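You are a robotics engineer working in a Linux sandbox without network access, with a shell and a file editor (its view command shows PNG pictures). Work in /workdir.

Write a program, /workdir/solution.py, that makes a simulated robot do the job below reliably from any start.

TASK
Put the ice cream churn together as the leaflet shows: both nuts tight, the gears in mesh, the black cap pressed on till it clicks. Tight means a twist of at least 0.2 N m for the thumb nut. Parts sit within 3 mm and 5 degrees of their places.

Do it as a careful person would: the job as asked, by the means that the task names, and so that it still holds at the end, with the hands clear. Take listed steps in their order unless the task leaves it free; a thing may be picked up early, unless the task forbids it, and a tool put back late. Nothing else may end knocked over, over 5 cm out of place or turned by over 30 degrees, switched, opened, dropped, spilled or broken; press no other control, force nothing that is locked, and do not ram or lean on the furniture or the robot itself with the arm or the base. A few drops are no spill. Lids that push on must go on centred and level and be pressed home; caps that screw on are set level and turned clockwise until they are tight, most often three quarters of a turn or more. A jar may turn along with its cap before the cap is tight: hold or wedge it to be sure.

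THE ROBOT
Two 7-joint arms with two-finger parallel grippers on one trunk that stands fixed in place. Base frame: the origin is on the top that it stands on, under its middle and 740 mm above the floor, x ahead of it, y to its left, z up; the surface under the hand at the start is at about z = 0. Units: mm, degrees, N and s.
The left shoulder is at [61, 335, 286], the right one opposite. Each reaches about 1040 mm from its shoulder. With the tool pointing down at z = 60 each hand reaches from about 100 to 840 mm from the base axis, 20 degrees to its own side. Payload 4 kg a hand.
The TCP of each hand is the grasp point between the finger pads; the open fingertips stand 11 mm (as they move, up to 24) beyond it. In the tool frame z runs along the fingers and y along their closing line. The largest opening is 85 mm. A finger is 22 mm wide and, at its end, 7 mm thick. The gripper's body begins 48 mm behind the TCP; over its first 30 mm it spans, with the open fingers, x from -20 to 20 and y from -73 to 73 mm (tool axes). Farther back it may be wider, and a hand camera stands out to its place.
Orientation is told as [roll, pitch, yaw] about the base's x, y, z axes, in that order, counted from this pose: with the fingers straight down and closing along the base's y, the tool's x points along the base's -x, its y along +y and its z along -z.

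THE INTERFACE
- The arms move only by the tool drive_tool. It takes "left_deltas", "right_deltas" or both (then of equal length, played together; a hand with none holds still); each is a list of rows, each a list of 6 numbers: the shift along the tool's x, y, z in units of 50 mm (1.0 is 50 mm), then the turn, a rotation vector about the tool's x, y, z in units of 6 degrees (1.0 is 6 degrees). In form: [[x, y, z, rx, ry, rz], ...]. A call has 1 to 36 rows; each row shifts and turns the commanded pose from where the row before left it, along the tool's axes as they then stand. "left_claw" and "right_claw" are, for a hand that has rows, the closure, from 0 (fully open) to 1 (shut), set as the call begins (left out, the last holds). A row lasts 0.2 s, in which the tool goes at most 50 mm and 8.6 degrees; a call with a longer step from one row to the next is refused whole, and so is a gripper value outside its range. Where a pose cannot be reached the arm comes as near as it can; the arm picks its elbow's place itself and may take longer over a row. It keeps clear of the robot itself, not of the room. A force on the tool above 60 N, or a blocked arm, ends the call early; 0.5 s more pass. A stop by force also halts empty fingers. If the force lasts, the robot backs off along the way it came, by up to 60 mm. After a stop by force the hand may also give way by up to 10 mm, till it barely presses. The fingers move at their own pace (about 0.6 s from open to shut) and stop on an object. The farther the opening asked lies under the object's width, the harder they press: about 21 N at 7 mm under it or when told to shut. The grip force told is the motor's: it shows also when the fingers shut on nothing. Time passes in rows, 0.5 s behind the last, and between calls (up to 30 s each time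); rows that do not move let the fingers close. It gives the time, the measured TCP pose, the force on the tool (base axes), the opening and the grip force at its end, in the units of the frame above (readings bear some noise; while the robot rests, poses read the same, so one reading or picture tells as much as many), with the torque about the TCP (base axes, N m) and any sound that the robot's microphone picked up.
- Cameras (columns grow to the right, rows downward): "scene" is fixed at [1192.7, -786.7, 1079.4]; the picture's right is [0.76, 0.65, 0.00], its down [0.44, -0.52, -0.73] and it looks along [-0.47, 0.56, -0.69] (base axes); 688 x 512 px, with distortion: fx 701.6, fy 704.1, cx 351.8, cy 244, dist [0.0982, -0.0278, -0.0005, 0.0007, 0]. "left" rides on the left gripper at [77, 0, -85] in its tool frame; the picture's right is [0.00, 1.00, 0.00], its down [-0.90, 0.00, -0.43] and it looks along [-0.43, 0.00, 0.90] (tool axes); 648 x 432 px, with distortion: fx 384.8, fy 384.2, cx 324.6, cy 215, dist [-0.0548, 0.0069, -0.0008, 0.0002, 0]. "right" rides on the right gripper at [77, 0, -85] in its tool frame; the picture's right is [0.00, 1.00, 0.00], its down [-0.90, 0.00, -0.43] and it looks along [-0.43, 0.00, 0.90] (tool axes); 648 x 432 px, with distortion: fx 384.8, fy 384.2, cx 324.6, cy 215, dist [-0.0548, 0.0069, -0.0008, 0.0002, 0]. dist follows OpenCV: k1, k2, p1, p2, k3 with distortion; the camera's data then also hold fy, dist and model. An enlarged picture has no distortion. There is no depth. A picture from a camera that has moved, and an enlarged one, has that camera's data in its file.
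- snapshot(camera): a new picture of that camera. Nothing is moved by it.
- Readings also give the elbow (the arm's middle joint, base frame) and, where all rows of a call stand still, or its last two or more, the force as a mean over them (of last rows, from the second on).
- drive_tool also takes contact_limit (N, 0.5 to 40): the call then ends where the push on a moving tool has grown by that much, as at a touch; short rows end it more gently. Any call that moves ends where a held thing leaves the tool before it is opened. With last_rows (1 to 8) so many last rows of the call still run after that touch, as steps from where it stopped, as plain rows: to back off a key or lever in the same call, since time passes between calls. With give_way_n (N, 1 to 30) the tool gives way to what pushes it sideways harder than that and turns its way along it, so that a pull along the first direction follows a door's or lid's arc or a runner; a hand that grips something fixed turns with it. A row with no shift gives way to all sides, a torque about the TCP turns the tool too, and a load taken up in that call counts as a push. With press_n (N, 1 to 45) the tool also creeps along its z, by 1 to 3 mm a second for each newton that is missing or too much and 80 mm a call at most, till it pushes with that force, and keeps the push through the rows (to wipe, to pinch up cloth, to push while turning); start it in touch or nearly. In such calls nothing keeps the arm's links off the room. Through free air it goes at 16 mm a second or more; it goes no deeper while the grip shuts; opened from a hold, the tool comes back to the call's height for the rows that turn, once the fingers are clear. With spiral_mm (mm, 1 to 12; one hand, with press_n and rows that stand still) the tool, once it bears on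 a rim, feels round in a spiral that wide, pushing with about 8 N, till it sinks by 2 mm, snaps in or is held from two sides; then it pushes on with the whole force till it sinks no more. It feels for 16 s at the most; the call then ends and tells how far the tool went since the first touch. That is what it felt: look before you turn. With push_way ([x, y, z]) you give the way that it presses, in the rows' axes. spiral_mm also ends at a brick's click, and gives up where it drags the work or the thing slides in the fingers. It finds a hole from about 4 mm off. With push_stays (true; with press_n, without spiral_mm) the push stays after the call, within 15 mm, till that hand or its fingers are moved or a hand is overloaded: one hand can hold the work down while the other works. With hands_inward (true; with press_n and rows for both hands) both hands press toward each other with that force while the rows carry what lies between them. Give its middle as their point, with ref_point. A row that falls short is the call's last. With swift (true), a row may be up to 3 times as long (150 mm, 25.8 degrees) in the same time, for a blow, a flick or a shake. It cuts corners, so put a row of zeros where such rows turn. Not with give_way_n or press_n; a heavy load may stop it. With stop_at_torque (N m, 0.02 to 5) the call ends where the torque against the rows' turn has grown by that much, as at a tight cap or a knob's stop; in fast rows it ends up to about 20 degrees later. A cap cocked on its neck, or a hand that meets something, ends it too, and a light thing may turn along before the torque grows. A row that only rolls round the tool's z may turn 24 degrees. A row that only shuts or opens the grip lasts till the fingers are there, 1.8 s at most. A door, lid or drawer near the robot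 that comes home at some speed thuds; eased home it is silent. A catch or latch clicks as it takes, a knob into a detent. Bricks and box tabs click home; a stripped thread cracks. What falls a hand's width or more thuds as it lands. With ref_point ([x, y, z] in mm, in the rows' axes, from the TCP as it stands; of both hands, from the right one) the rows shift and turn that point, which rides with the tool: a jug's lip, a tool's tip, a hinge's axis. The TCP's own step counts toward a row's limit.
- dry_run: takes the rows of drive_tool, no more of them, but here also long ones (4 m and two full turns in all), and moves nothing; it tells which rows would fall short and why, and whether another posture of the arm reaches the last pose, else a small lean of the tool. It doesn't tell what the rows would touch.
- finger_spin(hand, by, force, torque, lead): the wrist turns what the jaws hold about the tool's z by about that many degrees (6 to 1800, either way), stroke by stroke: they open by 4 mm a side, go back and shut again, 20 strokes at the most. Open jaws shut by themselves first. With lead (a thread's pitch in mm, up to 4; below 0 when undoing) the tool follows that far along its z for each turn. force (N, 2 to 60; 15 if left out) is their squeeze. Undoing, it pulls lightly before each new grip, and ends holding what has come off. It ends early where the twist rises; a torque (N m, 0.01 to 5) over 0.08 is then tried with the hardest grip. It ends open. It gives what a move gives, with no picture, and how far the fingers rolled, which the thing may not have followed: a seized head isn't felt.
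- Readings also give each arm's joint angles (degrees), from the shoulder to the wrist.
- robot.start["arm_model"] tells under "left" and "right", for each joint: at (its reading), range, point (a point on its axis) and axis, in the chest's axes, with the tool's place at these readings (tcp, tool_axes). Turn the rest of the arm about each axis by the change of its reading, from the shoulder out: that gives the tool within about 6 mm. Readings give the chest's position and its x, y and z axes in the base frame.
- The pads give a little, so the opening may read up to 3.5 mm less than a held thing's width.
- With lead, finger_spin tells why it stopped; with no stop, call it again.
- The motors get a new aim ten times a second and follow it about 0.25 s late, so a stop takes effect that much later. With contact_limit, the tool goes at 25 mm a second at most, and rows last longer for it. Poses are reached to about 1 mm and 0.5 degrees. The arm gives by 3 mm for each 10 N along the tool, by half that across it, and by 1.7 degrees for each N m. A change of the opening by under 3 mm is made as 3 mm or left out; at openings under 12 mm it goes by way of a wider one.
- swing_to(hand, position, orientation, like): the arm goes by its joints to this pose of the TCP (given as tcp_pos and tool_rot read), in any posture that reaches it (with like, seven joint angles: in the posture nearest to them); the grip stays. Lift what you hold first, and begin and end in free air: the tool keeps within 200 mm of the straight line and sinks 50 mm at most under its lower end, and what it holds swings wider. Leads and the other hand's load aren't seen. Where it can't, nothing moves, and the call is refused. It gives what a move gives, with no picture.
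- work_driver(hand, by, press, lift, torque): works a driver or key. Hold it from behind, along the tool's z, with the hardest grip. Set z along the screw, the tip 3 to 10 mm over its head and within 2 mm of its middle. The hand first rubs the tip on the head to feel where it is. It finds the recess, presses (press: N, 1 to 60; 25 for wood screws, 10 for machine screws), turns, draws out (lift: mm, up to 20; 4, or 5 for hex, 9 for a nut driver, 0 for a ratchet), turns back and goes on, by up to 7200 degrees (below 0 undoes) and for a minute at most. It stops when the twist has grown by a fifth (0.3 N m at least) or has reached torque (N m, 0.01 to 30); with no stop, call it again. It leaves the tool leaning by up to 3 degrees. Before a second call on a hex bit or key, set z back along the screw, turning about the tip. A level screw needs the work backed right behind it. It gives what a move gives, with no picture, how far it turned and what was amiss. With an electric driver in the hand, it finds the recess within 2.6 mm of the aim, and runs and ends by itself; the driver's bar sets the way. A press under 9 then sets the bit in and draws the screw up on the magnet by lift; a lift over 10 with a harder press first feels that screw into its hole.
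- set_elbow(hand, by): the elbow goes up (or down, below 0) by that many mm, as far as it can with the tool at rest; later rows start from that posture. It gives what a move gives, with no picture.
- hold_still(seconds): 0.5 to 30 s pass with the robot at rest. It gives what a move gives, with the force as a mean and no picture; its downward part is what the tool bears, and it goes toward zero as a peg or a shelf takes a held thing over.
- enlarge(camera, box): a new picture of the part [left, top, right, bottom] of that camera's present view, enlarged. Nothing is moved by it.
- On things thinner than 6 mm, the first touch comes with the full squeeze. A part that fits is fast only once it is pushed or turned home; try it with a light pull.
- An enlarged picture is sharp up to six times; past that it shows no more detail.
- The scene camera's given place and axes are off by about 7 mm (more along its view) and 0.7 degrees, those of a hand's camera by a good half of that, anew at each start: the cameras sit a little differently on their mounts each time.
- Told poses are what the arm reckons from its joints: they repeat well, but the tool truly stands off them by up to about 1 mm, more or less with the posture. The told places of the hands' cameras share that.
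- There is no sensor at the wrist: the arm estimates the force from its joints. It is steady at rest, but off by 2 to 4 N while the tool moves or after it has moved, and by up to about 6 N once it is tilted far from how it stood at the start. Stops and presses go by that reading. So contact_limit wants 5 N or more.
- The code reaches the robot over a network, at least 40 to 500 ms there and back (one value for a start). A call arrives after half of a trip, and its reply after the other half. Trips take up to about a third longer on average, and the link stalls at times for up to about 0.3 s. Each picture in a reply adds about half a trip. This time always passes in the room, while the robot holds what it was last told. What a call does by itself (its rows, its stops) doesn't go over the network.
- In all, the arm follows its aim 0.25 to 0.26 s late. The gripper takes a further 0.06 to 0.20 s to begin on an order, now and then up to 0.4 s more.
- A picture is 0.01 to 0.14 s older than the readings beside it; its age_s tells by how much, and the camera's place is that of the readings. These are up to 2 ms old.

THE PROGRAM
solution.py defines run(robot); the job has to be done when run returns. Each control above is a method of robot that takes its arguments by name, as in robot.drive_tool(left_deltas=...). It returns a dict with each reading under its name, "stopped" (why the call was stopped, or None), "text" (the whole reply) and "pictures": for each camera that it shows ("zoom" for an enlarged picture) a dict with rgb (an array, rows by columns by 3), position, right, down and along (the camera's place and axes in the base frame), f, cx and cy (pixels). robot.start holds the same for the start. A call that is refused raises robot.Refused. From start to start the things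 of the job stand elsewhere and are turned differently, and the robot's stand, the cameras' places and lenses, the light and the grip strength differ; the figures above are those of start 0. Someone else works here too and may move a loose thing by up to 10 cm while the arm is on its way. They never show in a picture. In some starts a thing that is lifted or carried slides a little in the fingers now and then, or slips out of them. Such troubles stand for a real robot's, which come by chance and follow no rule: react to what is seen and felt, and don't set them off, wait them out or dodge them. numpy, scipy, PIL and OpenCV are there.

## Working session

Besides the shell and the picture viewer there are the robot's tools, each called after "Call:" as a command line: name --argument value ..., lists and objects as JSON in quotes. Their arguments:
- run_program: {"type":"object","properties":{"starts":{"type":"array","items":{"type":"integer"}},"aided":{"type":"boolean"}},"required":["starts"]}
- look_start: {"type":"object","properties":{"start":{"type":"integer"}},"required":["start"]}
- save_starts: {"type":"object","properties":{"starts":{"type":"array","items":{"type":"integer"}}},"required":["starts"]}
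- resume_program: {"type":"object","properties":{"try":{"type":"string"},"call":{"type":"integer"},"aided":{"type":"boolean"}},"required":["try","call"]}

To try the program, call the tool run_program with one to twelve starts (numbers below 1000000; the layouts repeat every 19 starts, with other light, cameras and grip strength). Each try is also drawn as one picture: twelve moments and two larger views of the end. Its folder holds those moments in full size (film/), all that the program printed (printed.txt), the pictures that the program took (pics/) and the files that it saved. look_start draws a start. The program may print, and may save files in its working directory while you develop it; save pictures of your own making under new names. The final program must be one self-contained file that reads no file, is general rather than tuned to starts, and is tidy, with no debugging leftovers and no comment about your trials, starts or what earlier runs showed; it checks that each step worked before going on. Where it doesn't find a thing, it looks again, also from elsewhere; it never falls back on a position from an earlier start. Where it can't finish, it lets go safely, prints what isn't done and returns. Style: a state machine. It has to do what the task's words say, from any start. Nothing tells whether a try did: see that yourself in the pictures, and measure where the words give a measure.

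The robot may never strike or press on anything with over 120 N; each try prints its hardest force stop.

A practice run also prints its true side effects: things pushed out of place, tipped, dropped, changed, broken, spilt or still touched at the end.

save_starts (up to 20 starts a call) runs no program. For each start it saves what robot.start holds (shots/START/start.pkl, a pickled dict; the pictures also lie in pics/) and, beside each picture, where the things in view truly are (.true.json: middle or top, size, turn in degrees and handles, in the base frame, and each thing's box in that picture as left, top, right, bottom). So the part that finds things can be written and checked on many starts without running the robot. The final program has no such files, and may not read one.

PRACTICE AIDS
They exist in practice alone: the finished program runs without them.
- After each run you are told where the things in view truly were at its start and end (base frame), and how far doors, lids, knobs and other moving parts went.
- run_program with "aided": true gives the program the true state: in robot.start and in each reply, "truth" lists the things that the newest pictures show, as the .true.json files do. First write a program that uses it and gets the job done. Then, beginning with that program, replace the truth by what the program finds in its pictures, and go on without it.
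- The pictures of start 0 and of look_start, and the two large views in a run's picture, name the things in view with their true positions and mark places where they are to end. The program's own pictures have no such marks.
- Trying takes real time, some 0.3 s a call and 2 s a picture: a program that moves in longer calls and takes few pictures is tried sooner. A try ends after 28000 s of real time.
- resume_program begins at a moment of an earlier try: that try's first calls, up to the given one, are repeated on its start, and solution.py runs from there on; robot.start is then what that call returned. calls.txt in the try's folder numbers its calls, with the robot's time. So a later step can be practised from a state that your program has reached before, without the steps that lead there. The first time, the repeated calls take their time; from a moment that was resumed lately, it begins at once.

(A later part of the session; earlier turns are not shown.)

```bash
cd /workdir/dev; cat src/e_hand.py src/f_room.py
```

```text
# ---------------------------------------------------------------- arms

UPPER_ARM, FOREARM, WRIST = 420.8, 314.3, 309.5
PLAIN_POSTURE = [0, 20, 0, 85, 0, 80, 0]
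NO_CARGO = np.zeros((0, 3))


class Trouble(Exception):
    """A step didn't go as planned."""


class Slipped(Trouble):
    """The held part has left the fingers."""


def attitude(tool):
    """A tool's lean from straight down, as a rotation vector, and its yaw."""
    lean = turn_onto(-Z, tool[:3, 2])
    return np.append(turn_vector(lean), yaw_of(lean.T @ tool[:3, :3] @ DOWN))


def tool_at(position, lean_and_yaw):
    lean = lean_and_yaw[:3]
    return pose(position, turn(lean, np.linalg.norm(lean)) @ turn(Z, lean_and_yaw[3]) @ DOWN)


class Hand:
    """One arm with its gripper and camera."""

    def __init__(self, robot, side):
        self.robot, self.side, self.sign = robot, side, 1 if side == "left" else -1
        self.shoulder = np.add(robot.start["chest position"], robot.start["arm_model"][side]["point"][1])
        self.correction, self.calibrated = np.eye(4), False
        self.load = None  # the thing in the fingers
        self.hold = None  # its pose in the tool frame
        self.shunned = []  # poses of the tool that have given trouble
        self.sounds = []
        self._read(robot.start)
        self.tool = self.told

    def _read(self, reply):
        def reading(name):
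            return np.array(reply[f"{self.side}_{name}"], float)

        self.reply = reply
        rotation = Rotation.from_euler("xyz", reading("tool_rot"), degrees=True).as_matrix()
        self.told = pose(reading("tcp_pos"), rotation @ DOWN)
        self.width, self.force, self.elbow = float(reading("width")), reading("wrist_force"), reading("elbow")
        self.joints = reading("joint angles")
        self.roll = -self.sign * self.joints[6]

    def call(self, control, **arguments):
        """Runs a control of the robot that leaves the tool at a place known only from the readings."""
        self._read(getattr(self.robot, control)(**arguments))
        self.tool = self.told
        self.sounds.append(str(self.reply.get("heard", "")))
        return self.reply

    def cargo(self):
        """Points on the load, in the tool frame."""
        return transform(self.hold, self.load.shape.sparse) if self.load else NO_CARGO

    def posture(self, tools):
        """With the elbow up: the wrist's distance from the shoulder, its bend and roll, and the elbow's place."""
        axes = tools[..., :3, :3]
        reach = tools[..., :3, 3] - WRIST * axes[..., 2] - self.shoulder
        span = np.linalg.norm(reach, axis=-1, keepdims=True)
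        along = np.minimum((span ** 2 + UPPER_ARM ** 2 - FOREARM ** 2) / (2 * span), UPPER_ARM)
        up = Z - reach * reach[..., 2:] / span ** 2
        elbow = reach / span * along + up / np.linalg.norm(up, axis=-1, keepdims=True) * np.sqrt(UPPER_ARM ** 2 - along ** 2)
        x, y, z = np.moveaxis(np.einsum("...ij,...i->...j", axes, reach - elbow), -1, 0)
        return span[..., 0], np.degrees(np.arctan2(np.hypot(x, y), z)), np.degrees(np.arctan2(y, x)), elbow + self.shoulder

    def strain(self, tools):
        """A cost that grows toward the arm's limits and is infinite past them."""
        span, bend, roll, _ = self.posture(tools)
        across = -self.sign * tools[..., 1, 3]
        nearness = np.array([(span - 660) / 62, (360 - span) / 80, (bend - 92) / 19, (35 - bend) / 20,
                             (np.abs(roll) - 120) / 40, (across - 100) / 200])
        return np.where(nearness.max(0) > 1, np.inf, (np.maximum(nearness, 0) ** 2).sum(0))

    def drive(self, poses, opening=None, **options):
        """Goes through the poses, one a row. Returns why it was stopped, if it was."""
        if opening is not None:
            options[f"{self.side}_claw"] = float(np.clip(1 - opening / FULL_OPENING, 0, 1))
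        for first in range(0, len(poses), 36):
            chunk = poses[first:first + 36]
            steps = [inverse(a) @ b for a, b in zip([self.tool, *chunk], chunk)]
            rows = [np.concatenate([step[:3, 3] / 50, turn_vector(step[:3, :3]) / 6]).tolist() for step in steps]
            stopped = self.call("drive_tool", **{f"{self.side}_deltas": rows}, **options)["stopped"]
            if self.load and (self.width < 0.6 or "left the tool" in str(stopped)):
                raise Slipped(f"the {self.load.kind.name} slipped out of the fingers")
            if stopped:
                return stopped
            if any("out of reach" in key for key in self.reply) and gap(self.told, chunk[-1]) + twist_between(self.told, chunk[-1]) > 5:
                raise Trouble(f"the {self.side} arm can't reach")
            if gap(self.told, chunk[-1]) < 3 and twist_between(self.told, chunk[-1]) < 1.5 and "press_n" not in options:
                self.tool = chunk[-1]
        return None

    def follow(self, path, pace=40.0, opening=None, **options):
        """Follows straight lines through the poses, easing in and out, at no more than pace mm a row."""
        path = [self.tool, *path]
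        rows = np.cumsum([0] + [max(gap(a, b) / pace, twist_between(a, b) / 7.5, 1e-6) for a, b in zip(path, path[1:])])
        count = int(np.ceil(rows[-1])) + (2 if rows[-1] > 1 else 0)
        speeds = np.minimum(np.minimum(np.arange(count), np.arange(count)[::-1]) / 3 + 0.34, 1)
        places = np.interp(np.cumsum(speeds) / speeds.sum() * rows[-1], rows, np.arange(len(path)))
        poses = [blend(path[min(int(t), len(path) - 2)], path[min(int(t), len(path) - 2) + 1], t - min(int(t), len(path) - 2))
                 for t in places]
        return self.drive(poses + [path[-1]], opening, **options)

    def move(self, path, pace=40.0, opening=None):
        """A move through free air."""
        stopped = self.follow(path, pace, opening)
        if stopped:
            raise Trouble(f"the {self.side} arm was stopped: {stopped}")

    def feel_to(self, goal, via=None, limit=6.0):
        """A slow move that ends at a touch. Tells whether it touched."""
        return bool(self.follow([goal] if via is None else [via, goal], 5.0, contact_limit=limit))

    def press(self, way, force, search=None):
        """Pushes along a way given in base axes; with search, it first feels that many mm round for a hole."""
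        options = {"spiral_mm": search} if search else {}
        self.drive([self.tool] * 5, press_n=force, push_way=(way @ self.tool[:3, :3]).tolist(), **options)

    def set_opening(self, opening):
        self.drive([self.tool], opening)

    def raise_elbow(self):
        sag = self.posture(self.told)[3][2] - self.elbow[2]
        if sag > 12:
            tool = self.tool
            self.call("set_elbow", hand=self.side, by=float(sag + 10))
            self.tool = tool if gap(tool, self.told) < 3 else self.told

    def is_wound(self):
        """Whether the joints stand so far round that the arm may meet their ends."""
        return np.abs(self.joints[[0, 2, 4]]).max() > 110 or self.joints[5] < 0

    def unwind(self):
        """Swings the arm into its plain posture; the tool has to be high in free air."""
        self.call("swing_to", hand=self.side, position=self.tool[:3, 3].tolist(),
                  orientation=[0.0, 0.0, float(attitude(self.tool)[3])], like=PLAIN_POSTURE)

    def camera(self, tool):
        """The hand's camera as it would stand at a pose of the tool."""
        return Camera(tool @ CAMERA_MOUNT @ self.correction)

    def look(self, target=None, span=None):
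        """A picture: the whole view, or enlarged so that it shows span mm round the target."""
        if target is None:
            picture = self.robot.snapshot(camera=self.side)["pictures"][self.side]
        else:
            camera = self.camera(self.tool)
            half = np.clip(camera.focal * span / 2 / np.linalg.norm(target - camera.eye), 34, 216) * np.array([1.5, 1])
            middle = np.clip(camera.project(target), half, camera.size - half)
            box = [int(round(n)) for n in (*(middle - half), *(middle + half))]
            picture = self.robot.enlarge(camera=self.side, box=box)["pictures"]["zoom"]
        view = View(picture, self.correction, self.width)
        self.tool = view.tool
        return view

    def calibrate(self):
        """Finds how the camera truly sits from the pads that it sees. Returns how well they then match."""
        self.correction = np.eye(4)
        self.set_opening(FULL_OPENING)
        sights = [(pad_shape(self.width), self.look(transform(self.tool, (0, y, -4)), 50)) for y in (46, -46)]
        self.set_opening(34)
        self.drive([self.tool] * 2)
        sights.append((pad_shape(self.width), self.look(transform(self.tool, (0, 0, 5)), 50)))
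        for _, view in sights:
            view.place(CAMERA_MOUNT)
            view.blockers = []
        offsets = grid((9, 1), (9, 1), (12, 1.5)) @ CAMERA_MOUNT[:3, :3].T
        scores = sum(scan(shape, np.eye(4), [view], offsets, 0.8)[0] for shape, view in sights)
        results = []
        for offset in peaks(offsets, scores, 3, 2.5):
            frame = fit_together(sights, pose(offset), (1.5, 1, 0.7, 0.5, 0.4, 0.3), (4, 4, 4), (0.5, 0.5, 0.5))
            results.append((np.mean([agreement(shape, frame, [view], 0.12)[0] for shape, view in sights]), frame))
        match, frame = max(results, key=lambda result: result[0])
        self.correction = inverse(CAMERA_MOUNT) @ inverse(frame) @ CAMERA_MOUNT
        return match


# ---------------------------------------------------------------- planning round what is known to stand in the room

SAFE_GAP = 22.0
TALLEST_LOOSE = 135.0
STAND_OFF, LIFT = 45.0, 35.0


def backed(tool, distance):
    return tool @ pose((0, 0, -distance))


def raised(frame, height):
    return shifted(frame, (0, 0, height))


def crowding(clearance):
    return 6.0 / max(clearance, 0.5)


class Plan:
    """A hand takes a thing by a grip (the tool in the thing's frame) and brings it to a goal."""

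    def __init__(self, hand, thing, grip, width, opening, goal, final):
        self.hand, self.thing, self.grip, self.width, self.opening = hand, thing, grip, width, opening
        self.origin, self.goal, self.final = thing.frame, goal, final
        self.failures = 0

    def hover(self):
        """The thing's pose over the goal."""
        return raised(self.goal, self.thing.kind.hover if self.final else LIFT)

    def shun(self):
        """Makes grips like this one dearer from now on."""
        self.hand.shunned.append(self.origin @ self.grip)


class Room:
    """The ground and the given things, as obstacles."""

    def __init__(self, things, board):
        self.things = [thing for thing in things if thing.frame is not None]
        self.board = board
        self.cloud = np.vstack([(0, 0, -1000), *(transform(thing.frame, thing.shape.cloud) for thing in self.things)])
        self.tree = cKDTree(self.cloud)
        self._patches = {}

    def heights(self, points):
        """How far points are above the board or, beside it, above the table."""
        if self.board is None:
            return points[..., 2]
        local = transform(inverse(self.board), points)
        return points[..., 2] - BOARD_TOP * np.all(np.abs(local[..., :2] - BOARD_MIDDLE) < BOARD_HALF, axis=-1)

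    def ground_gap(self, tools, opening):
        corners = gripper_corners(round(opening))
        return self.heights(corners @ np.swapaxes(tools[..., :3, :3], -1, -2) + tools[..., None, :3, 3]).min(-1)

    def hand_gap(self, hand, tool, opening, most=SAFE_GAP + 3):
        """How near the hand and the forearm come to any thing."""
        cell = tuple(np.round(tool[:3, 3] / 40))
        if cell not in self._patches:
            near = np.linalg.norm(self.cloud - np.multiply(cell, 40), axis=1) < 230
            self._patches[cell] = self.cloud[near & (self.cloud[:, 2] > cell[2] * 40 - 90)].astype(np.float32)
        wrist = backed(tool, WRIST)[:3, 3]
        arm = np.vstack([np.linspace(backed(tool, 150)[:3, 3], wrist, 5), np.linspace(wrist, hand.posture(tool)[3], 7)])
        most = min(most, self.tree.query(arm, distance_upper_bound=55 + most)[0].min() - 55)
        return gripper_gap(transform(inverse(tool), self._patches[cell]), opening, most)

    def free_gap(self, hand, tool, opening, cargo=NO_CARGO):
        """How near the hand or its cargo comes to any thing or to the ground."""
        points = transform(tool, cargo)
        return min(self.hand_gap(hand, tool, opening), self.ground_gap(tool, opening), self.heights(points).min(initial=30),
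                   self.tree.query(points, distance_upper_bound=30)[0].min(initial=30))

    def route(self, hand, start, goal, opening, cargo=NO_CARGO):
        """A clear path for the tool: straight if it may be, else up, across and down. None if there is none."""
        first, last = attitude(start), attitude(goal)
        ends = [self.free_gap(hand, end, opening, cargo) for end in (start, goal)]
        lowest = np.vstack([cargo, (0, 0, fingertip(opening))])
        turns = sorted((wrap(last[3] - first[3]) + whole for whole in (0, 360, -360)), key=abs)
        for level, yaw in itertools.product((0, *range(120, 440, 25)), turns):
            last[3] = first[3] + yaw
            up, down = (self._column(hand, end, level) for end in (start, goal))
            low, high = up[-1][:3, 3], down[-1][:3, 3]
            count = int(max(np.linalg.norm(high - low) / 25, np.abs(last - first).max() / 12)) + 2
            crossing = [tool_at(low + (high - low) * s, first + (last - first) * s) for s in np.linspace(0, 1, count)]
            if level:
                crossing[1:-1] = [self._within_reach(hand, tool) for tool in crossing[1:-1]]
            path = [*up, *crossing[1:-1], *down[::-1]]
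            far = [tool for tool in crossing if min(level_gap(tool, start), level_gap(tool, goal)) > 60]
            if not self._playable(hand, path) or any(transform(tool, lowest)[:, 2].min() < TALLEST_LOOSE for tool in far):
                continue
            checks = [(tool, min(SAFE_GAP, ends[0] - 2 + 0.3 * gap(tool, start), ends[1] - 2 + 0.3 * gap(tool, goal)))
                      for tool in crossing]
            checks += [(tool, min(end, 8) - 2) for column, end in zip((up, down), ends) for tool in column[1:]]
            if all(self.free_gap(hand, tool, opening, cargo) >= need for tool, need in checks[::3] + checks[1::3] + checks[2::3]):
                return path[1:]
        return None

    def _column(self, hand, tool, level):
        """Poses from the tool's up to a level: straight up as far as the arm reaches."""
        rise, span = max(level - tool[2, 3], 0), hand.posture(tool)[0]
        heights = np.linspace(0, rise, int(np.ceil(rise / 25)) + 1)[1:]
        return [tool, *(self._within_reach(hand, raised(tool, height), max(span, 715)) for height in heights)]

    @staticmethod
    def _within_reach(hand, tool, span=715):
        reach = backed(tool, WRIST)[:3, 3] - hand.shoulder
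        flat = np.linalg.norm(reach[:2])
        allowed = np.sqrt(np.clip(flat ** 2, 300 ** 2 - reach[2] ** 2, max(span ** 2 - reach[2] ** 2, 0)))
        return shifted(tool, reach * (1, 1, 0) * (allowed / flat - 1))

    @staticmethod
    def _playable(hand, path):
        span, bend, roll, _ = hand.posture(np.array(path))
        roll = np.unwrap(np.append(hand.roll if path[0] is hand.tool else roll[0], roll), period=360)[1:]
        return (span.max() < max(728, span[0] + 1) and bend.max() < max(114, bend[0] + 1) and bend.min() > min(10, bend[0] - 1)
                and np.abs(roll).max() < max(170, abs(roll[0]) + 5) and abs(roll[-1]) < 175)

    def nearby(self, hand):
        """The present pose of the tool and those round it to which the way is clear, the near ones first."""
        tools, cargo = [hand.tool], hand.cargo()
        for distance, lift, angle in itertools.product((35, 70, 105), (5, 40), range(0, 360, 45)):
            tool = shifted(hand.tool, distance * heading(angle) + lift * Z)
            if np.isfinite(hand.strain(tool)) and all(self.free_gap(hand, blend(hand.tool, tool, share), hand.width, cargo) > 8
                                                      for share in np.linspace(0, 1, distance // 17 + 1)[1:]):
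                tools.append(tool)
        return tools

    def in_sight(self, eye, target, radius):
        """Whether no thing stands between an eye and a ball round the target."""
        length = np.linalg.norm(eye - target)
        steps = np.arange(radius + 6, length, 8.0)
        distances = self.tree.query(target + np.outer(steps, unit(eye - target)), distance_upper_bound=30)[0]
        return bool(np.all(distances > np.minimum(radius * 0.7, 20) * (1 - steps / length) + 2))

    def viewpoints(self, hand, target, radius, unlike=()):
        """Poses of the tool, best first, from which the camera sees the target along a way unlike the given ones."""
        outward = unit((target - hand.shoulder) * (1, 1, 0))
        yaw = attitude(hand.tool)[3]
        tools, sights = [], []
        for lean, turned in itertools.product((0, 20, 40, -15), range(0, 360, 30)):
            rotation = tool_at(target, np.append(np.cross(outward, Z) * lean, yaw + turned))[:3, :3]
            for ahead, aside, distance in itertools.product((0.1, 0.4), (-0.4, 0, 0.4), (250, 310, 390)):
                sights.append(rotation @ unit((-ahead, aside, 1)))
                tools.append(pose(target - sights[-1] * (distance + radius) - rotation @ CAMERA_MOUNT[:3, 3], rotation))
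        tools, sights = np.array(tools), np.array(sights)
        costs = (2 * hand.strain(tools) + np.abs(hand.posture(tools)[2] - hand.roll) / 90 + 3 * (1 + tools[:, 2, 2])
                 + np.linalg.norm(tools[:, :3, 3] - hand.tool[:3, 3], axis=1) / 250
                 + np.linalg.norm(tools[:, :3, 3] - target, axis=1) / 100 + 20 * (sights[:, 2] + np.cos(0.4)) ** 2)
        for way in unlike:
            costs += np.maximum(35 - np.degrees(np.arccos(np.clip(sights @ unit(way), -1, 1))), 0) / 4
        costs[tools[:, 2, 3] < 220] = np.inf
        hidden_ones = []
        for tool in tools[np.argsort(costs)[:min(np.isfinite(costs).sum(), 150)]]:
            if self.hand_gap(hand, tool, FULL_OPENING) > SAFE_GAP:
                if self.in_sight(transform(tool, CAMERA_MOUNT[:3, 3]), target, radius):
                    yield tool
                else:
                    hidden_ones.append(tool)
        yield from hidden_ones[:3]

    def free_spots(self, hands, radius, count=3):
        """Open places on the board, handy for all these hands, to set a part down."""
        spots = transform(self.board, grid((360, 20), (110, 20), (0, 1)) + (*BOARD_MIDDLE, 0))
        spots[:, 2] = BOARD_TOP
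        low = self.tree.query(spots + (0, 0, 15))[0]
        high = self.tree.query(spots + (0, 0, 110))[0]
        distances = np.array([np.linalg.norm((spots - hand.shoulder)[:, :2], axis=1) for hand in hands])
        scores = (np.minimum(low - radius, 60) + np.minimum(high, 170) / 2
                  - np.abs(distances - 520).max(0) / 4 - np.maximum(distances.max(0) - 640, 0))
        return peaks(spots, np.where(low > radius + 12, scores, -np.inf), count, 70)

    def _picks(self, hand, thing, final):
        """Grips that this hand can reach without touching the ground, the cheapest first."""
        grips, widths, slants, sides, costs = thing.kind.grips()
        tools = thing.frame @ grips
        keep = tools[:, 2, 2] < -0.45
        if final:
            keep &= (slants <= thing.kind.slant) & ((sides == 0) | (thing.kind.slant > 0))
            costs = costs + slants / 20
        grips, widths, costs, tools = grips[keep], widths[keep], costs[keep], tools[keep]
        costs = costs + hand.strain(tools) + hand.strain(backed(tools, STAND_OFF)) + 3 * (1 + tools[:, 2, 2])
        costs += np.abs(hand.posture(tools)[2] - hand.roll) / 400
        for tool in hand.shunned:
            costs += 5 * ((np.linalg.norm(tools[:, :3, 3] - tool[:3, 3], axis=1) < 25)
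                          & (np.einsum("nij,ij->n", tools[:, :3, :3], tool[:3, :3]) > 1 + 2 * np.cos(np.radians(40))))
        settle = self.heights(transform(thing.frame, thing.shape.cloud)).min()
        for width in np.unique(widths):
            rows = np.flatnonzero((widths == width) & np.isfinite(costs))
            above = self.ground_gap(tools[rows], width) - (settle if settle < 3 else 0)
            costs[rows] += np.where(above > 0.6, np.maximum(2.5 - above, 0) * 0.6, np.inf)
        order = np.argsort(costs)[:np.isfinite(costs).sum()]
        return zip(costs[order], grips[order], widths[order])

    def _rests(self, hand, thing, grip, width, spots):
        """Poses on the board in which the thing is easier to take than now, with their costs."""
        closing, goals, costs = grip[:3, 1], [], []
        rests = [(turn(closing, sign * tilt), 4.0 if tilt > 45 else 0.0, 0.03 * (tilt % 90))
                 for tilt in thing.kind.rests for sign in (1, -1)[:1 + (tilt > 0)]
                 if tilt < 45 or tilt < tilt_of(thing.frame) - 30]
        if tilt_of(thing.frame) > 45:
            rests.append((thing.frame[:3, :3], 12.0, 0.0))
        for rotation, unfinished, wobble in rests:
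            if (rotation @ grip[:3, :3])[2, 2] > -0.45:
                continue
            lowest = (thing.shape.vertices @ rotation[2]).min()
            raised = max(1.2 - ((gripper_corners(round(width)) @ grip[:3, :3].T + grip[:3, 3]) @ rotation[2]).min() + lowest, 0)
            if raised > 3:
                continue
            middle = rotation @ thing.shape.middle
            lying = pose((-middle[0], -middle[1], raised - lowest), rotation)
            for rank, spot in enumerate(spots):
                placed = np.array([upright(spot, yaw) @ lying for yaw in range(0, 360, 30)])
                away = np.maximum(placed[:, :3, 2] @ unit((spot - hand.shoulder) * (1, 1, 0)), 0)
                goals.append(placed)
                costs.append(unfinished + wobble + 0.6 * raised + 0.3 * rank + 8 * away
                             + 3 * (1 + (rotation @ grip[:3, :3])[2, 2]))
        return (np.concatenate(goals), np.concatenate(costs)) if goals else (np.zeros((0, 4, 4)), np.zeros(0))

    def best_goal(self, hand, grip, width, goals, costs, rise, most=np.inf, roll=None):
        """Of the goals for a held thing, the cheapest at which the hand has room to let go: (cost, goal) or None."""
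        tools = goals @ grip
        above = tools.copy()
        above[:, 2, 3] += rise
        costs = costs + hand.strain(tools) + hand.strain(above)
        costs += np.abs(hand.posture(tools)[2] - (hand.roll if roll is None else roll)) / 400
        best = None
        for index in np.argsort(costs)[:12]:
            if costs[index] >= most:
                break
            clearance = self.hand_gap(hand, tools[index], min(width + 6, FULL_OPENING), 12)
            if clearance > 1.0 and costs[index] + crowding(clearance) - crowding(12) < most:
                most = costs[index] + crowding(clearance) - crowding(12)
                best = most, goals[index]
        return best

    def plan(self, hand, thing, seats, least=np.inf, taker=None):
        """The best way for a hand to bring a thing to one of the seats or, given a taker, to a pose on the board
        that is easier for that hand. Returns (cost, plan), or None if there is no way that costs less than least."""
        final = taker is None
        spots = [] if final else self.free_spots((hand, taker), thing.shape.radius)
        rise, patience = (thing.kind.hover, 600 if least > 6 else 60) if final else (LIFT, 5000)
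        best = None
        for count, (cost, grip, width) in enumerate(self._picks(hand, thing, final)):
            if cost >= least or count > patience:
                break
            tool = thing.frame @ grip
            goals, costs = (seats, np.zeros(len(seats))) if final else self._rests(hand, thing, grip, width, spots)
            if not len(goals) or cost + costs.min() >= least:
                continue
            for spare in (22, 14, 8):
                opening = min(width + spare, FULL_OPENING)
                clearance = self.hand_gap(hand, tool, opening, 12)
                if clearance > 4:
                    break
            cost += crowding(clearance) - crowding(12) + (22 - spare) / 20
            if clearance < 1.0 or cost + costs.min() >= least or self.ground_gap(tool, opening) < -2:
                continue
            found = self.best_goal(hand, grip, width, goals, costs, rise, least - cost, hand.posture(tool)[2])
            if found and thing.kind.can_pinch(grip, width) and all(
                    self.hand_gap(hand, backed(tool, back), opening, 3) > 1 for back in (20, 45)):
                least = cost + found[0]
                best = least, Plan(hand, thing, grip, width, opening, found[1], final)
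                patience = min(patience, count + (40 if final else 1500))
        return best


class Coverage:
    """How much each place on the table is still worth a look, and from where to look next."""

    def __init__(self):
        self.places = grid((TABLE_HALF[0], 30), (TABLE_HALF[1], 30), (0, 1)) + (*TABLE_MIDDLE, 25)
        self.unseen = np.ones(len(self.places))
        self.used = set()

    def best_view(self, hands, active, board, near=None):
        """The hand and the pose of its tool, high over everything, that shows the most that is worth seeing."""
        if board is None:
            outside = np.abs(self.places[:, :2] - (500, 0)) - 200
        else:
            outside = np.abs(transform(inverse(board), self.places)[:, :2] - BOARD_MIDDLE) - BOARD_HALF - 40
        worth = self.unseen * (0.03 + np.exp(-np.linalg.norm(np.maximum(outside, 0), axis=1) / 50))
        if near is not None:
            worth *= 0.1 + np.exp(-(np.linalg.norm((self.places - near)[:, :2], axis=1) / 200) ** 2)
        options = []
        for hand, x, y, yaw in itertools.product(hands, (300, 420, 540, 640), (-100, 60, 220, 380, 540), range(0, 360, 45)):
            tool = tool_at((x, hand.sign * y, 380), np.array([0, 0, 0, yaw]))
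            if (hand.side, x, y, yaw) not in self.used and np.isfinite(hand.strain(tool)):
                gain = worth @ self._quality(hand.camera(tool))
                options.append((gain * (1 if hand is active else 0.6), (hand.side, x, y, yaw), hand, tool))
        _, key, hand, tool = max(options, key=lambda option: option[0])
        self.used.add(key)
        return hand, tool

    def _quality(self, camera):
        """How well each place shows, with the shut fingers at the bottom of the picture."""
        pixels = camera.project(self.places)
        behind_fingers = pixels[:, 1] - 250 > 1.2 * np.maximum(np.abs(pixels[:, 0] - 324) - 45, 0)
        steepness = (camera.eye[2] - self.places[:, 2]) / np.linalg.norm(camera.eye - self.places, axis=1)
        return (camera.inside(pixels, 25) & ~behind_fingers) * steepness ** 2

    def note(self, view):
        hidden_places = view.blocked(self.places)
        self.unseen *= 1 - self._quality(view) * np.where(hidden_places, 0.3, 0.9)
```

```bash
cd /workdir/dev; sed -n 1,330p src/g_job.py
```

```text
# ---------------------------------------------------------------- the job

LOOKOUT = 380.0
MOST_SETBACKS = 10
NUT_TORQUE, NUT_PITCH = 0.33, 1.0
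FIND_ORDER = [BLOCK, BRIDGE, CANISTER, PADDLE, LID, CRANK, NUT, GEAR, CAP]

# A thing to measure: the point and span to look at, and how far off it may be in place, in turn and in spin.
Guide = collections.namedtuple("Guide", "thing point span shift swivel spins")


def levelled(frame):
    return pose(frame[:3, 3], turn_onto(frame[:3, 2], Z) @ frame[:3, :3])


class Job:
    """The state machine: each state is a method that returns the next state, or None at the end."""

    def __init__(self, robot):
        self.robot = robot
        self.hands = [Hand(robot, side) for side in ("left", "right")]
        self.hand = self.hands[0]  # the one at work; the other waits at the side
        self.pail, self.board, self.leaflet = Thing(PAIL), Thing(BOARD), Thing(LEAFLET)
        self.parts = [Thing(kind) for kind in LEAFLET_ORDER]
        self.plan = None
        self.last_seen = None  # where a lost part was
        self.setbacks = self.regrasps = 0  # since a part last went home

    def run(self):
        state = self.get_ready
        while state:
            try:
                state = state()
            except (Trouble, self.robot.Refused) as trouble:
                print(f"{state.__name__}: {trouble}")
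                self.setbacks += 1
                if self.setbacks > MOST_SETBACKS + 3:
                    break
                state = self.mind_slip() if isinstance(trouble, Slipped) else self.recover
                if self.setbacks > MOST_SETBACKS:
                    state = self.give_up
        undone = [part.kind.name for part in self.parts if not part.home]
        print("Not done: " + ", ".join(undone) if undone else "The churn is put together.")

    # ---- what is known

    def known(self, *but):
        things = [self.pail, self.board, self.leaflet, *self.parts]
        return [thing for thing in things if thing.frame is not None and thing not in (*but, self.hand.load)]

    def room(self, *but):
        return Room(self.known(*but), self.board.frame)

    def part(self, kind):
        return next(part for part in self.parts if part.kind is kind)

    def staged(self, views, *but):
        """Tells the views what may stand in their way, other than the given things."""
        things = [(thing.shape, thing.frame) for thing in self.known(self.board, *but)]
        for view in views:
            load = [(self.hand.load.shape, view.tool @ self.hand.hold)] if self.hand.load not in (None, *but) else []
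            view.blockers = [view.fingers, *load, *things]
        return views

    def lose(self, thing):
        self.last_seen, thing.frame, thing.home = thing.middle(), None, False

    def place_pail(self, frame):
        """Notes a new pose of the pail; what is home in it goes along."""
        for part in self.parts:
            if part.home:
                part.frame = frame @ inverse(self.pail.frame) @ part.frame
        self.pail.frame = frame

    def seats(self, part):
        """The free poses in which a part would be home."""
        kind, axis = part.kind, self.pail.frame
        if kind is BLOCK:
            seats = [spun(axis, yaw) @ pose((62, 0, 0)) for yaw in range(45, 360, 90)]
        elif kind is BRIDGE:
            seats = [axis]
        elif kind is NUT:
            seats = [axis @ upright((x, 0, 0), yaw) for x in (STUD_X, -STUD_X) for yaw in ROUND]
        elif kind is GEAR:
            paddle = self.part(PADDLE).frame
            seats = [upright(transform(paddle, (0, 0, PADDLE_LENGTH)), yaw_of(paddle) + yaw) for yaw in range(0, 360, 90)]
        elif kind in (CRANK, CAP):
            pin = transform(self.part(BRIDGE).frame, (0, PIN_Y, 10))
            gear = self.part(GEAR).frame
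            line = np.degrees(np.arctan2(*(pin - gear[:3, 3])[1::-1]))
            in_mesh = line + 186 - wrap(yaw_of(gear) - line, 30) * 12 / 30
            seats = [upright(pin, in_mesh + yaw) for yaw in range(0, 360, 12)]
        elif kind is CANISTER:
            seats = [spun(axis, yaw) for yaw in ROUND]
        else:
            seats = [upright(self.part(CANISTER).frame[:3, 3], yaw) for yaw in ROUND]
        taken = [other.frame for other in self.known(part) if other.kind is kind]
        seats = [raised(seat, axis[2, 3] + kind.seat - seat[2, 3]) for seat in seats
                 if all(level_gap(seat, other) > 25 for other in taken)]
        return np.array([seat for seat in seats if level_gap(seat, part.frame) < 12] or seats).reshape(-1, 4, 4)

    def nearest_seat(self, part, frame):
        return min(self.seats(part), key=lambda seat: gap(seat, frame) + 0.3 * twist_between(seat, frame))

    # ---- moving about

    def way_to(self, tool, opening=None):
        hand = self.hand
        return self.room().route(hand, hand.tool, tool, max(opening or 0, hand.width), hand.cargo())

    def go(self, tool, opening=None):
        hand, path = self.hand, self.way_to(tool, opening)
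        if path is None:
            raise Trouble(f"no clear way for the {hand.side} arm")
        hand.move(path, 30.0 if hand.load else 46.0, opening)
        hand.raise_elbow()

    def park(self):
        self.go(tool_at((400, self.hand.sign * 560, LOOKOUT), np.array([0, 0, 0, -self.hand.sign * 90])))

    def use(self, hand):
        if hand is not self.hand:
            self.park()
            self.hand = hand
        if hand.is_wound():
            self.park()
            hand.unwind()

    def calibrate(self):
        """Calibrates the working hand's camera if it isn't yet, over another background if need be."""
        hand = self.hand
        for attempt in range(4):
            if hand.calibrated:
                return
            if attempt:
                self.go(shifted(hand.tool, (0, -hand.sign * 70, 0)))
            hand.calibrated = hand.calibrate() > 0.6 - 0.1 * attempt

    def wide_view(self, coverage):
        for _ in range(6):
            hand, tool = coverage.best_view(self.hands, self.hand, self.board.frame, self.last_seen)
            self.use(hand)
            if self.way_to(tool):
                break
        self.go(tool)
        self.calibrate()
        if hand.width > 3:
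            hand.set_opening(0)
        view = self.staged([hand.look()])[0]
        coverage.note(view)
        return view

    def close_views(self, place, radius, *but):
        """Two enlarged pictures of a place from different sides."""
        self.use(min(self.hands, key=lambda hand: np.linalg.norm(hand.shoulder - place) + 150 * (hand is not self.hand)))
        self.calibrate()
        views = []
        for _ in range(2):
            ways = [place - view.eye for view in views]
            for tool in itertools.islice(self.room(*but).viewpoints(self.hand, place, radius, ways), 5):
                if self.way_to(tool, FULL_OPENING):
                    self.go(tool, FULL_OPENING)
                    views.append(self.hand.look(place, 2 * radius + 45))
                    break
        return self.staged(views, *but)

    # ---- finding

    def find_pail(self, views):
        """Finds the pail and, the first time, the board. Small changes are left to the close looks to tell."""
        self.staged(views, self.pail)
        frames = [recognise(PAIL, seed, views, 45, PAIL.usual, (BOARD_TOP,)).frame for seed in seeds(PAIL, views, None, 2)]
        frames += [self.pail.frame] if self.pail.frame is not None else []
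        sightings = [track(PAIL, upright((*frame[:2, 3], BOARD_TOP), yaw_of(frame)), views, (3, 3, 0.1), (0.1, 0.1, 2), 6, (0, -4, 4))
                     for frame in frames]
        if not sightings or likeliest(sightings).match < 0.4:
            return
        frame = levelled(likeliest(sightings).frame)
        if self.leaflet.frame is None:
            self.board.frame = self.pail.frame = find_board(frame, self.staged(views, self.pail))
        frame = spun(frame, 180) if abs(wrap(yaw_of(frame) - yaw_of(self.pail.frame))) > 90 else frame
        if gap(frame, self.pail.frame) > 6 or twist_between(frame, self.pail.frame) > 6:
            self.place_pail(frame)

    def find_part(self, kind, views, tried):
        """Looks for one more part of a kind. Tells whether it found a missing part."""
        places = seeds(kind, self.staged(views), self.board.frame, 6)
        if kind is PADDLE:
            places.insert(0, transform(self.board.frame, (*PADDLE_HOLDER, 70)))
        if kind.shape.radius > SMALL:
            for lies_tried in (kind.usual, kind.unusual):
                for place in places[:3]:
                    sighting = recognise(kind, place, views, 0.25 * kind.shape.radius + 16, lies_tried)
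                    part = sighting.match > 0.46 and sighting.length > 3 * kind.shape.radius and self.adopt(sighting)
                    if part and (len(views) > 5 and lies_tried is kind.usual or self.look_closely(part)):
                        return True
            return False
        for place in [p for p in places[:3] if all(np.linalg.norm(p - old) > 15 for old in tried[kind.tint])][:2]:
            tried[kind.tint].append(place)
            close = self.close_views(place, kind.shape.radius + 8)
            if close:
                alike = [other for other in FIND_ORDER if other.tint == kind.tint]
                sighting = likeliest(recognise(other, place, close, 0.3 * kind.shape.radius + 7, other.usual) for other in alike)
                if sighting.match < 0.38 and kind.unusual:
                    sighting = recognise(kind, place, close, 20, kind.unusual)
                if sighting.match > 0.38 and self.adopt(sighting):
                    return True
        return False

    def adopt(self, sighting):
        """Gives a sighting to a part whose place is unknown, unless it shows a known part again. Returns that part."""
        middle = transform(sighting.frame, sighting.kind.shape.middle)
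        same = [part for part in self.parts if part.kind is sighting.kind]
        if any(part.frame is not None and np.linalg.norm(part.middle() - middle) < 14 for part in same):
            return None
        part = next((part for part in same if part.frame is None), None)
        if part:
            part.frame = sighting.frame
        return part

    def check_neighbours(self):
        """Looks whether the loose parts below the hand still lie where they did."""
        view = self.staged([self.hand.look()])[0]
        view.balance(self.board.frame)
        near = [part for part in self.parts if part.frame is not None and not part.home and level_gap(part.frame, view.tool) < 220]
        moved = [part for part in near if is_gone(part, self.staged([view], part)[0])]
        for part in moved:
            self.lose(part)
        if moved:
            raise Trouble(f"the {moved[0].kind.name} has been moved")

    def look_closely(self, part):
        """Measures a part whose pose is roughly known from two sides. Tells whether it is there."""
        close = self.close_views(part.middle(), part.shape.radius + 10, part)
        sighting = recognise(part.kind, part.middle(), close, 14, [part.frame[:3, :3], *part.kind.usual]) if close else None
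        if sighting and sighting.match > 0.38:
            part.frame = sighting.frame
            return True
        self.lose(part)
        return False

    # ---- states: finding and planning

    def get_ready(self):
        for self.hand in self.hands[::-1]:
            self.hand.move([raised(self.hand.tool, max(LOOKOUT - self.hand.tool[2, 3], 1))])
            if self.hand.is_wound():
                self.hand.unwind()
        self.hand = self.hands[1]
        self.use(self.hands[0])
        return self.survey

    def survey(self):
        """Looks over the table from one place after another until every part is found."""
        coverage, views, tried = Coverage(), [], collections.defaultdict(list)
        first_time = self.leaflet.frame is None
        for count in range(1, 15):
            views.append(self.wide_view(coverage))
            if self.pail.frame is None or count == (5 if first_time else 2):
                self.find_pail(views)
            if self.pail.frame is None or count < (5 if first_time else 2):
                continue
            for view in self.staged(views):
                view.balance(self.board.frame)
            if self.leaflet.frame is None:
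                self.last_seen = transform(self.board.frame, (0, 260, 0))
                views.append(self.wide_view(coverage))
                views[-1].balance(self.board.frame)
                self.leaflet.frame, self.last_seen = find_leaflet(self.board.frame, views), None
            for kind in FIND_ORDER:
                while any(part.kind is kind and part.frame is None for part in self.parts) and self.find_part(kind, views, tried):
                    pass
            due = [part for part in self.parts if not part.home][0]
            if all(part.frame is not None for part in self.parts) or (count >= 9 and due.frame is not None):
                self.last_seen = None
                return self.choose
        self.setbacks += 3
        raise Trouble("not every part could be found")

    def taker(self, hand, seats):
        """The hand that is to put a part in after this hand has set it down."""
        tools = np.array([tool_at(seat[:3, 3] + 70 * Z, np.array([0, 0, 0, yaw])) for seat in seats for yaw in (0, 120, 240)])
        return min(self.hands, key=lambda other: other.strain(tools).min() - 0.5 * (other is hand))

    def best_plan(self, due):
        """Straight to the seat if a hand can do that well, else by way of the board."""
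        best, least = None, 12.0 + 4 * self.regrasps
        pairs = sorted(itertools.product(self.hands, due), key=lambda pair: np.linalg.norm(pair[0].shoulder - pair[1].middle()))
        for final in (True, False)[:1 + (self.regrasps < 7)]:
            for hand, part in pairs:
                change, seats = 1.5 * (hand is not self.hand), self.seats(part)
                found = self.room(part).plan(hand, part, seats, least - change, None if final else self.taker(hand, seats))
                if found:
                    least, best = found[0] + change - 0.7, found[1]
            if best:
                return best
            least = np.inf
        return None

    def passable(self, plan):
        """Whether there is a way to the part, and one for the part from there to its goal."""
        hand, tool = plan.hand, plan.origin @ plan.grip
        cargo = transform(inverse(plan.grip), plan.thing.shape.sparse)
        return (self.room().route(hand, hand.tool, backed(tool, STAND_OFF), max(plan.opening, hand.width))
                and self.room(plan.thing).route(hand, raised(tool, LIFT), plan.hover() @ plan.grip, plan.width, cargo))

    def choose(self):
        """Plans the leaflet's next step."""
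        waiting = [part for part in self.parts if not part.home]
        if not waiting:
            return self.finish
        due = [part for part in waiting if part.kind is waiting[0].kind and part.frame is not None]
        if not due or self.last_seen is not None:
            return self.survey
        for _ in range(8):
            self.plan = self.best_plan(due)
            if self.plan is None:
                break
            if self.passable(self.plan):
                return self.approach
            self.plan.shun()
        self.lose(due[0])
        raise Trouble(f"no hand can take the {due[0].kind.name}")

    # ---- states: taking a part

    def approach(self):
        plan, part = self.plan, self.plan.thing
```

```bash
cd /workdir/dev; sed -n 331,640p src/g_job.py
```

```text
        self.use(plan.hand)
        self.calibrate()
        hand, before = self.hand, backed(part.frame @ plan.grip, STAND_OFF)
        path = self.way_to(before, plan.opening)
        if path is None:
            plan.shun()
            raise Trouble(f"no clear way to the {part.kind.name}")
        high = max([0] + [index for index, tool in enumerate(path) if tool[2, 3] > max(before[2, 3], TALLEST_LOOSE + 25)])
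        hand.move(path[:high + 1], 46.0, plan.opening)
        hand.raise_elbow()
        if self.setbacks < MOST_SETBACKS / 2:
            self.check_neighbours()
        hand.move([*path[high + 1:], before], 30.0)
        view = hand.look(part.middle(), 2 * part.shape.radius + 30)
        sighting = track(part.kind, part.frame, self.staged([view], part), (2, 2, 0.5), (1, 1, 2), 8)
        if sighting.match < 0.35:
            self.lose(part)
            raise Trouble(f"the {part.kind.name} isn't where it was")
        moved, part.frame, plan.origin = gap(part.frame, sighting.frame), sighting.frame, sighting.frame
        if moved > 6:
            raise Trouble(f"the {part.kind.name} has been moved")
        return self.grasp

    def grasp(self):
        plan, hand, part = self.plan, self.hand, self.plan.thing
        tool = part.frame @ plan.grip
        if hand.feel_to(tool, via=backed(tool, STAND_OFF - 15)) and gap(hand.tool, tool) > 2.5:
            plan.shun()
            self.lose(part)
            raise Trouble(f"the fingers met something on the way to the {part.kind.name}")
        hand.set_opening(0)
        if not max(plan.width - 5, 0.6) < hand.width < plan.width + 3:
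            hand.set_opening(plan.opening)
            self.lose(part)
            raise Trouble(f"the fingers didn't close on the {part.kind.name} as they should")
        hand.load, hand.hold = part, inverse(plan.grip) if gap(hand.tool, tool) < 0.5 else inverse(hand.tool) @ part.frame
        if part.kind is NUT and plan.final and level_gap(part.frame, plan.goal) < 3:
            return self.tighten
        hand.move([raised(hand.tool, LIFT)], 12.0)
        return self.carry

    def measure_hold(self):
        hand = self.hand
        kind = hand.load.kind
        view = hand.look(transform(hand.tool @ hand.hold, kind.shape.middle), 2 * kind.shape.radius + 24)
        sighting = track_held(kind, hand.hold, self.staged([view], hand.load)[0])
        if sighting.match > 0.3:
            hand.hold = inverse(view.tool) @ sighting.frame
        return sighting.match > 0.3

    def carry(self):
        plan, hand = self.plan, self.hand
        self.measure_hold()
        self.go(plan.hover() @ inverse(hand.hold))
        return self.align if plan.final else self.set_down

    def set_down(self):
        """Sets the part down, to take it anew."""
        plan, hand, part = self.plan, self.hand, self.plan.thing
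        self.measure_hold()
        tool = plan.goal @ inverse(hand.hold)
        hand.feel_to(raised(tool, -2), via=raised(tool, 15))
        self.release()
        self.regrasps += 1
        self.look_closely(part)
        return self.choose

    def release(self):
        """Lets go of the part and draws the hand back."""
        hand, part = self.hand, self.hand.load
        part.frame, hand.load = hand.tool @ hand.hold, None
        hand.set_opening(min(self.plan.width + 9, FULL_OPENING))
        hand.move([backed(hand.tool, 32)], 15.0)

    # ---- states: putting a part in

    def guides(self, kind):
        """What to measure before a part goes in."""
        pail = Guide(self.pail, (0, 0, 100), 230, (3, 3, 0.5), (0.1, 0.1, 1.5), (0, -3, 3))
        canister = Guide(self.part(CANISTER), (0, 0, 115), 130, (2, 2, 1), (0.2, 0.2, 0.1), (0,))
        leaning = Guide(self.part(PADDLE), (0, 0, PADDLE_LENGTH - 15), 60, (3, 3, 0.5), (2, 2, 5), (0,))
        paddle = Guide(self.part(PADDLE), (0, 0, PADDLE_LENGTH - 8), 36, (1.5, 1.5, 0.5), (0.2, 0.2, 8), (0, 15, -15, 30, -30, 45))
        bridge = Guide(self.part(BRIDGE), (0, 15, 10), 200, (2, 2, 1), (0.2, 0.2, 1.5), (0,))
        gear = Guide(self.part(GEAR), (0, 0, 10), 50, (1.5, 1.5, 0.7), (0.5, 0.5, 5), (0, 10, -10))
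        return {CANISTER: [pail], BLOCK: [pail], PADDLE: [canister], LID: [canister, leaning], BRIDGE: [pail, paddle],
                NUT: [pail], GEAR: [paddle], CRANK: [bridge, gear], CAP: [bridge]}[kind]

    def outlooks(self, guides):
        """Two poses of the tool near the present one from which the camera sees the guides past the load."""
        hand, tools = self.hand, self.room().nearby(self.hand)
        lengths = np.zeros((len(tools), len(guides)))
        for (row, tool), (column, guide) in itertools.product(enumerate(tools), enumerate(guides)):
            camera, thing = hand.camera(tool), guide.thing
            camera.blockers = [(finger_shape(round(hand.width)), tool), (hand.load.shape, tool @ hand.hold),
                               *((other.shape, other.frame) for other in self.known(self.board, thing))]
            index = thing.shape.contour(transform(inverse(thing.frame), camera.eye))
            index = index[np.linalg.norm(thing.shape.points[index] - guide.point, axis=1) < guide.span / 2]
            points = transform(thing.frame, thing.shape.points[index[::1 + len(index) // 120]])
            seen = camera.inside(camera.project(points), 8) & ~camera.blocked(points, [(thing.shape, thing.frame)])
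            lengths[row, column] = seen.mean() / np.linalg.norm(points.mean(0) - camera.eye)
        scores = (lengths / (lengths.max(0) + 1e-9)).min(1) - np.array([gap(tool, hand.tool) for tool in tools]) / 350
        first = tools[scores.argmax()]
        return tools[np.argmax(scores + [min(level_gap(tool, first), 50) / 50 for tool in tools])], first

    def align(self):
        """Measures the held part and what takes it with one camera, so that the camera's errors cancel."""
        plan, hand, kind = self.plan, self.hand, self.plan.thing.kind
        above, guides = hand.tool, self.guides(kind)
        views = [[] for _ in guides]
        for tool in self.outlooks(guides):
            hand.move([above, tool], 20.0)
            for guide, seen in zip(guides, views):
                seen.append(hand.look(transform(guide.thing.frame, guide.point), guide.span))
        hand.move([above], 20.0)
        if not self.measure_hold():
            raise Trouble(f"the {kind.name} can't be made out in the fingers")
        for (thing, _, _, shift, swivel, spins), seen in zip(guides, views):
            sighting = track(thing.kind, thing.frame, self.staged(seen, thing), shift, swivel, 7, spins)
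            if sighting.match < 0.3:
                self.last_seen = self.pail.middle()
                raise Trouble(f"the {thing.kind.name} isn't where it was")
            if thing is self.pail:
                self.place_pail(levelled(sighting.frame))
            else:
                thing.frame = sighting.frame
        plan.goal = self.nearest_seat(plan.thing, plan.goal)
        cramped = self.room().hand_gap(hand, plan.goal @ inverse(hand.hold), hand.width + 3) < 0.3
        askew = kind is NUT and (np.linalg.norm(hand.hold[:2, 3]) > 2.5 or angle_between(hand.hold[:3, 2], -Z) > 4)
        if cramped or askew:
            raise Trouble(f"the {kind.name} can't be put in as it is held")
        return self.insert

    def height_left(self):
        return (self.hand.tool @ self.hand.hold)[2, 3] - self.plan.goal[2, 3]

    def thread_on_paddle(self):
        """Brings the held part's hole over the top of the paddle's shaft, which may lean, and a little way down it."""
        hand, top = self.hand, transform(self.part(PADDLE).frame, (0, 0, PADDLE_LENGTH))
        tool = pose(top, self.plan.goal[:3, :3]) @ inverse(hand.hold)
        hand.move([raised(tool, 8)], 8.0)
        if hand.feel_to(raised(tool, -6)):
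            hand.press(-Z, 5.0, 3.0)

    def has_slid(self):
        """Measures the hold anew and tells whether the part has moved in the fingers."""
        hand, before = self.hand, self.hand.hold
        self.measure_hold()
        if gap(hand.hold, before) < 1.5 and twist_between(hand.hold, before) < 2:
            hand.hold = before
        return hand.hold is not before

    def insert(self):
        """Lowers the part onto its seat; where it catches, it feels round for the way, then tries it turned a little."""
        plan, hand, kind = self.plan, self.hand, self.plan.thing.kind
        hand.sounds.clear()
        if kind in (LID, BRIDGE):
            self.thread_on_paddle()
            height = max(self.height_left() - 4, 0)
        else:
            height = kind.entry - kind.seat + 6
            hand.move([raised(plan.goal, height) @ inverse(hand.hold)], 8.0)
        for twist in (0, 1, -1, 2, -2)[:5 if kind.wiggle else 2]:
            seated = spun(plan.goal, twist * kind.wiggle) @ inverse(hand.hold)
            hand.feel_to(raised(seated, -2), via=raised(seated, height))
            if self.height_left() > kind.slack and (twist or not self.has_slid()):
                hand.press(-Z, min(kind.push, 10), 3.0)
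            if self.height_left() < kind.slack:
                break
            hand.move([raised(hand.tool, 3)], 5.0)
            height = self.height_left()
        else:
            raise Trouble(f"the {kind.name} stays {self.height_left():.0f} mm above its seat")
        if level_gap(hand.tool @ hand.hold, plan.goal) > 4.5 or (kind is NUT and self.height_left() < 3):
            raise Trouble(f"the {kind.name} has gone down beside its seat")
        return {NUT: self.tighten, LID: self.press_home, CAP: self.press_home}.get(kind, self.let_go)

    def press_home(self):
        self.hand.press(-Z, self.plan.thing.kind.push)
        return self.let_go

    def tighten(self):
        """Spins the nut down its stud till the twist rises. After every two turns the hand is centred on it anew."""
        plan, hand = self.plan, self.hand
        height, hand.load = self.height_left(), None
        for _ in range(7):
            plan.thing.frame = raised(plan.goal, height)
            stopped = hand.call("finger_spin", hand=hand.side, by=720, force=15, torque=NUT_TORQUE, lead=NUT_PITCH)["stopped"]
            if stopped:
                break
            height = max(height - 2 * NUT_PITCH, 0)
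            hand.move([tool_at(plan.goal[:3, 3] + (height + hand.hold[2, 3]) * Z, attitude(hand.tool) * (0, 0, 0, 1))], 5.0)
        if "torque asked for" not in str(stopped):
            raise Trouble(f"the thumb nut doesn't get tight: {stopped}")
        hand.move([backed(hand.tool, 32)], 15.0)
        return self.verify

    def let_go(self):
        self.release()
        clicked = any(word in sound for sound in self.hand.sounds for word in ("click", "snap"))
        return self.snap_cap if self.plan.thing.kind is CAP and not clicked else self.verify

    def snap_cap(self):
        """Presses the cap down with the shut fingertips till it clicks."""
        hand, cap, clear = self.hand, self.plan.thing, self.hand.tool
        hand.set_opening(0)
        hand.move([pose(transform(cap.frame, (0, 0, 22)) + fingertip(0) * Z, clear[:3, :3])], 8.0)
        hand.press(-Z, 38.0)
        hand.move([clear], 8.0)
        cap.frame = self.plan.goal
        return self.verify

    def sight_on_seat(self, views):
        """The part just put in, as it sits on its seat or a little over it."""
        kind, seat = self.plan.thing.kind, upright(self.plan.goal[:3, 3], yaw_of(self.plan.thing.frame))
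        return likeliest(track(kind, seat @ pose(rise * Z, rotation), views, (1, 1, 1.5), (0.3, 0.3, 4))
                         for rise in (0, 3, 6) for rotation in kind.play)

    def is_seated(self, sighting):
        kind, frame, seat = sighting.kind, sighting.frame, self.plan.goal
        return (sighting.match > kind.plain and gap(frame, seat) < 3 and tilt_of(frame) < 5
                and (kind is not BRIDGE or twist_between(frame, seat) < 2.5))

    def verify(self):
        """Looks at the part just put in, and from two other sides if it doesn't seem home."""
        hand, part = self.hand, self.plan.thing
        opening = min(2 * part.shape.radius + 20, FULL_OPENING)
        if self.room().hand_gap(hand, hand.tool, opening) > 5:
            hand.set_opening(opening)
        sighting = self.sight_on_seat(self.staged([hand.look(part.middle(), 2 * part.shape.radius + 30)], part))
        if not self.is_seated(sighting):
            close = self.close_views(part.middle(), part.shape.radius + 10, part)
            sighting = self.sight_on_seat(close) if close else sighting
            if close and sighting.match < part.kind.plain:
                sighting = recognise(part.kind, part.middle(), close, 14, part.kind.usual, self.plan.goal[2, 3] + np.arange(0, 25, 6))
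        part.frame = sighting.frame
        if sighting.match < part.kind.plain:
            self.lose(part)
        if not self.is_seated(sighting):
            raise Trouble(f"the {part.kind.name} isn't home")
        if part.kind is LID:
            paddle = self.part(PADDLE)
            paddle.frame = upright((*part.frame[:2, 3], paddle.frame[2, 3]), yaw_of(paddle.frame))
        part.home, self.setbacks, self.regrasps = True, 0, 0
        for hand in self.hands:
            hand.shunned.clear()
        return self.choose

    # ---- states: setbacks and endings

    def mind_slip(self):
        """Notes that the part has left the fingers. If it was over its seat, it may have fallen into place."""
        hand, part = self.hand, self.hand.load
        part.frame, hand.load = hand.tool @ hand.hold, None
        if self.plan.final and level_gap(part.frame, self.plan.goal) < 10:
            part.frame = self.plan.goal
            return self.inspect_seat
        self.lose(part)
        return self.recover

    def inspect_seat(self):
        self.back_off()
        return self.verify

    def back_off(self):
        """Takes the hand out of wherever it has got stuck."""
        hand = self.hand
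        if not hand.load:
            hand.move([backed(hand.tool, STAND_OFF if hand.tool[2, 3] < 240 else 1)], 10.0)
        elif level_gap(hand.tool @ hand.hold, self.plan.goal) < 15:
            hand.move([raised(hand.tool, max((self.plan.hover() - hand.tool @ hand.hold)[2, 3], 1))], 10.0)

    def recover(self):
        """With empty fingers it plans anew. With a part it tries once more, then puts the part back."""
        self.back_off()
        if not self.hand.load:
            return self.choose
        self.plan.failures += 1
        stuck = self.last_seen is not None or self.plan.failures > 1
        return self.put_back if stuck and level_gap(self.plan.origin, self.pail.frame) > 100 else self.carry

    def put_back(self):
        """Takes the held part back to where it lay."""
        self.plan.shun()
        self.plan.goal, self.plan.final = self.plan.origin, False
        return self.carry

    def give_up(self):
        """Sets down what is held, where it lay if there is a way, and takes the hand clear."""
        hand = self.hand
        self.back_off()
        if hand.load:
            above = raised(self.plan.origin, LIFT) @ inverse(hand.hold)
            if self.way_to(above):
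                self.go(above)
            hand.feel_to(raised(hand.tool, -(hand.tool @ hand.hold)[2, 3]))
            self.release()
        return self.finish

    def finish(self):
        self.park()


def run(robot):
    Job(robot).run()
```

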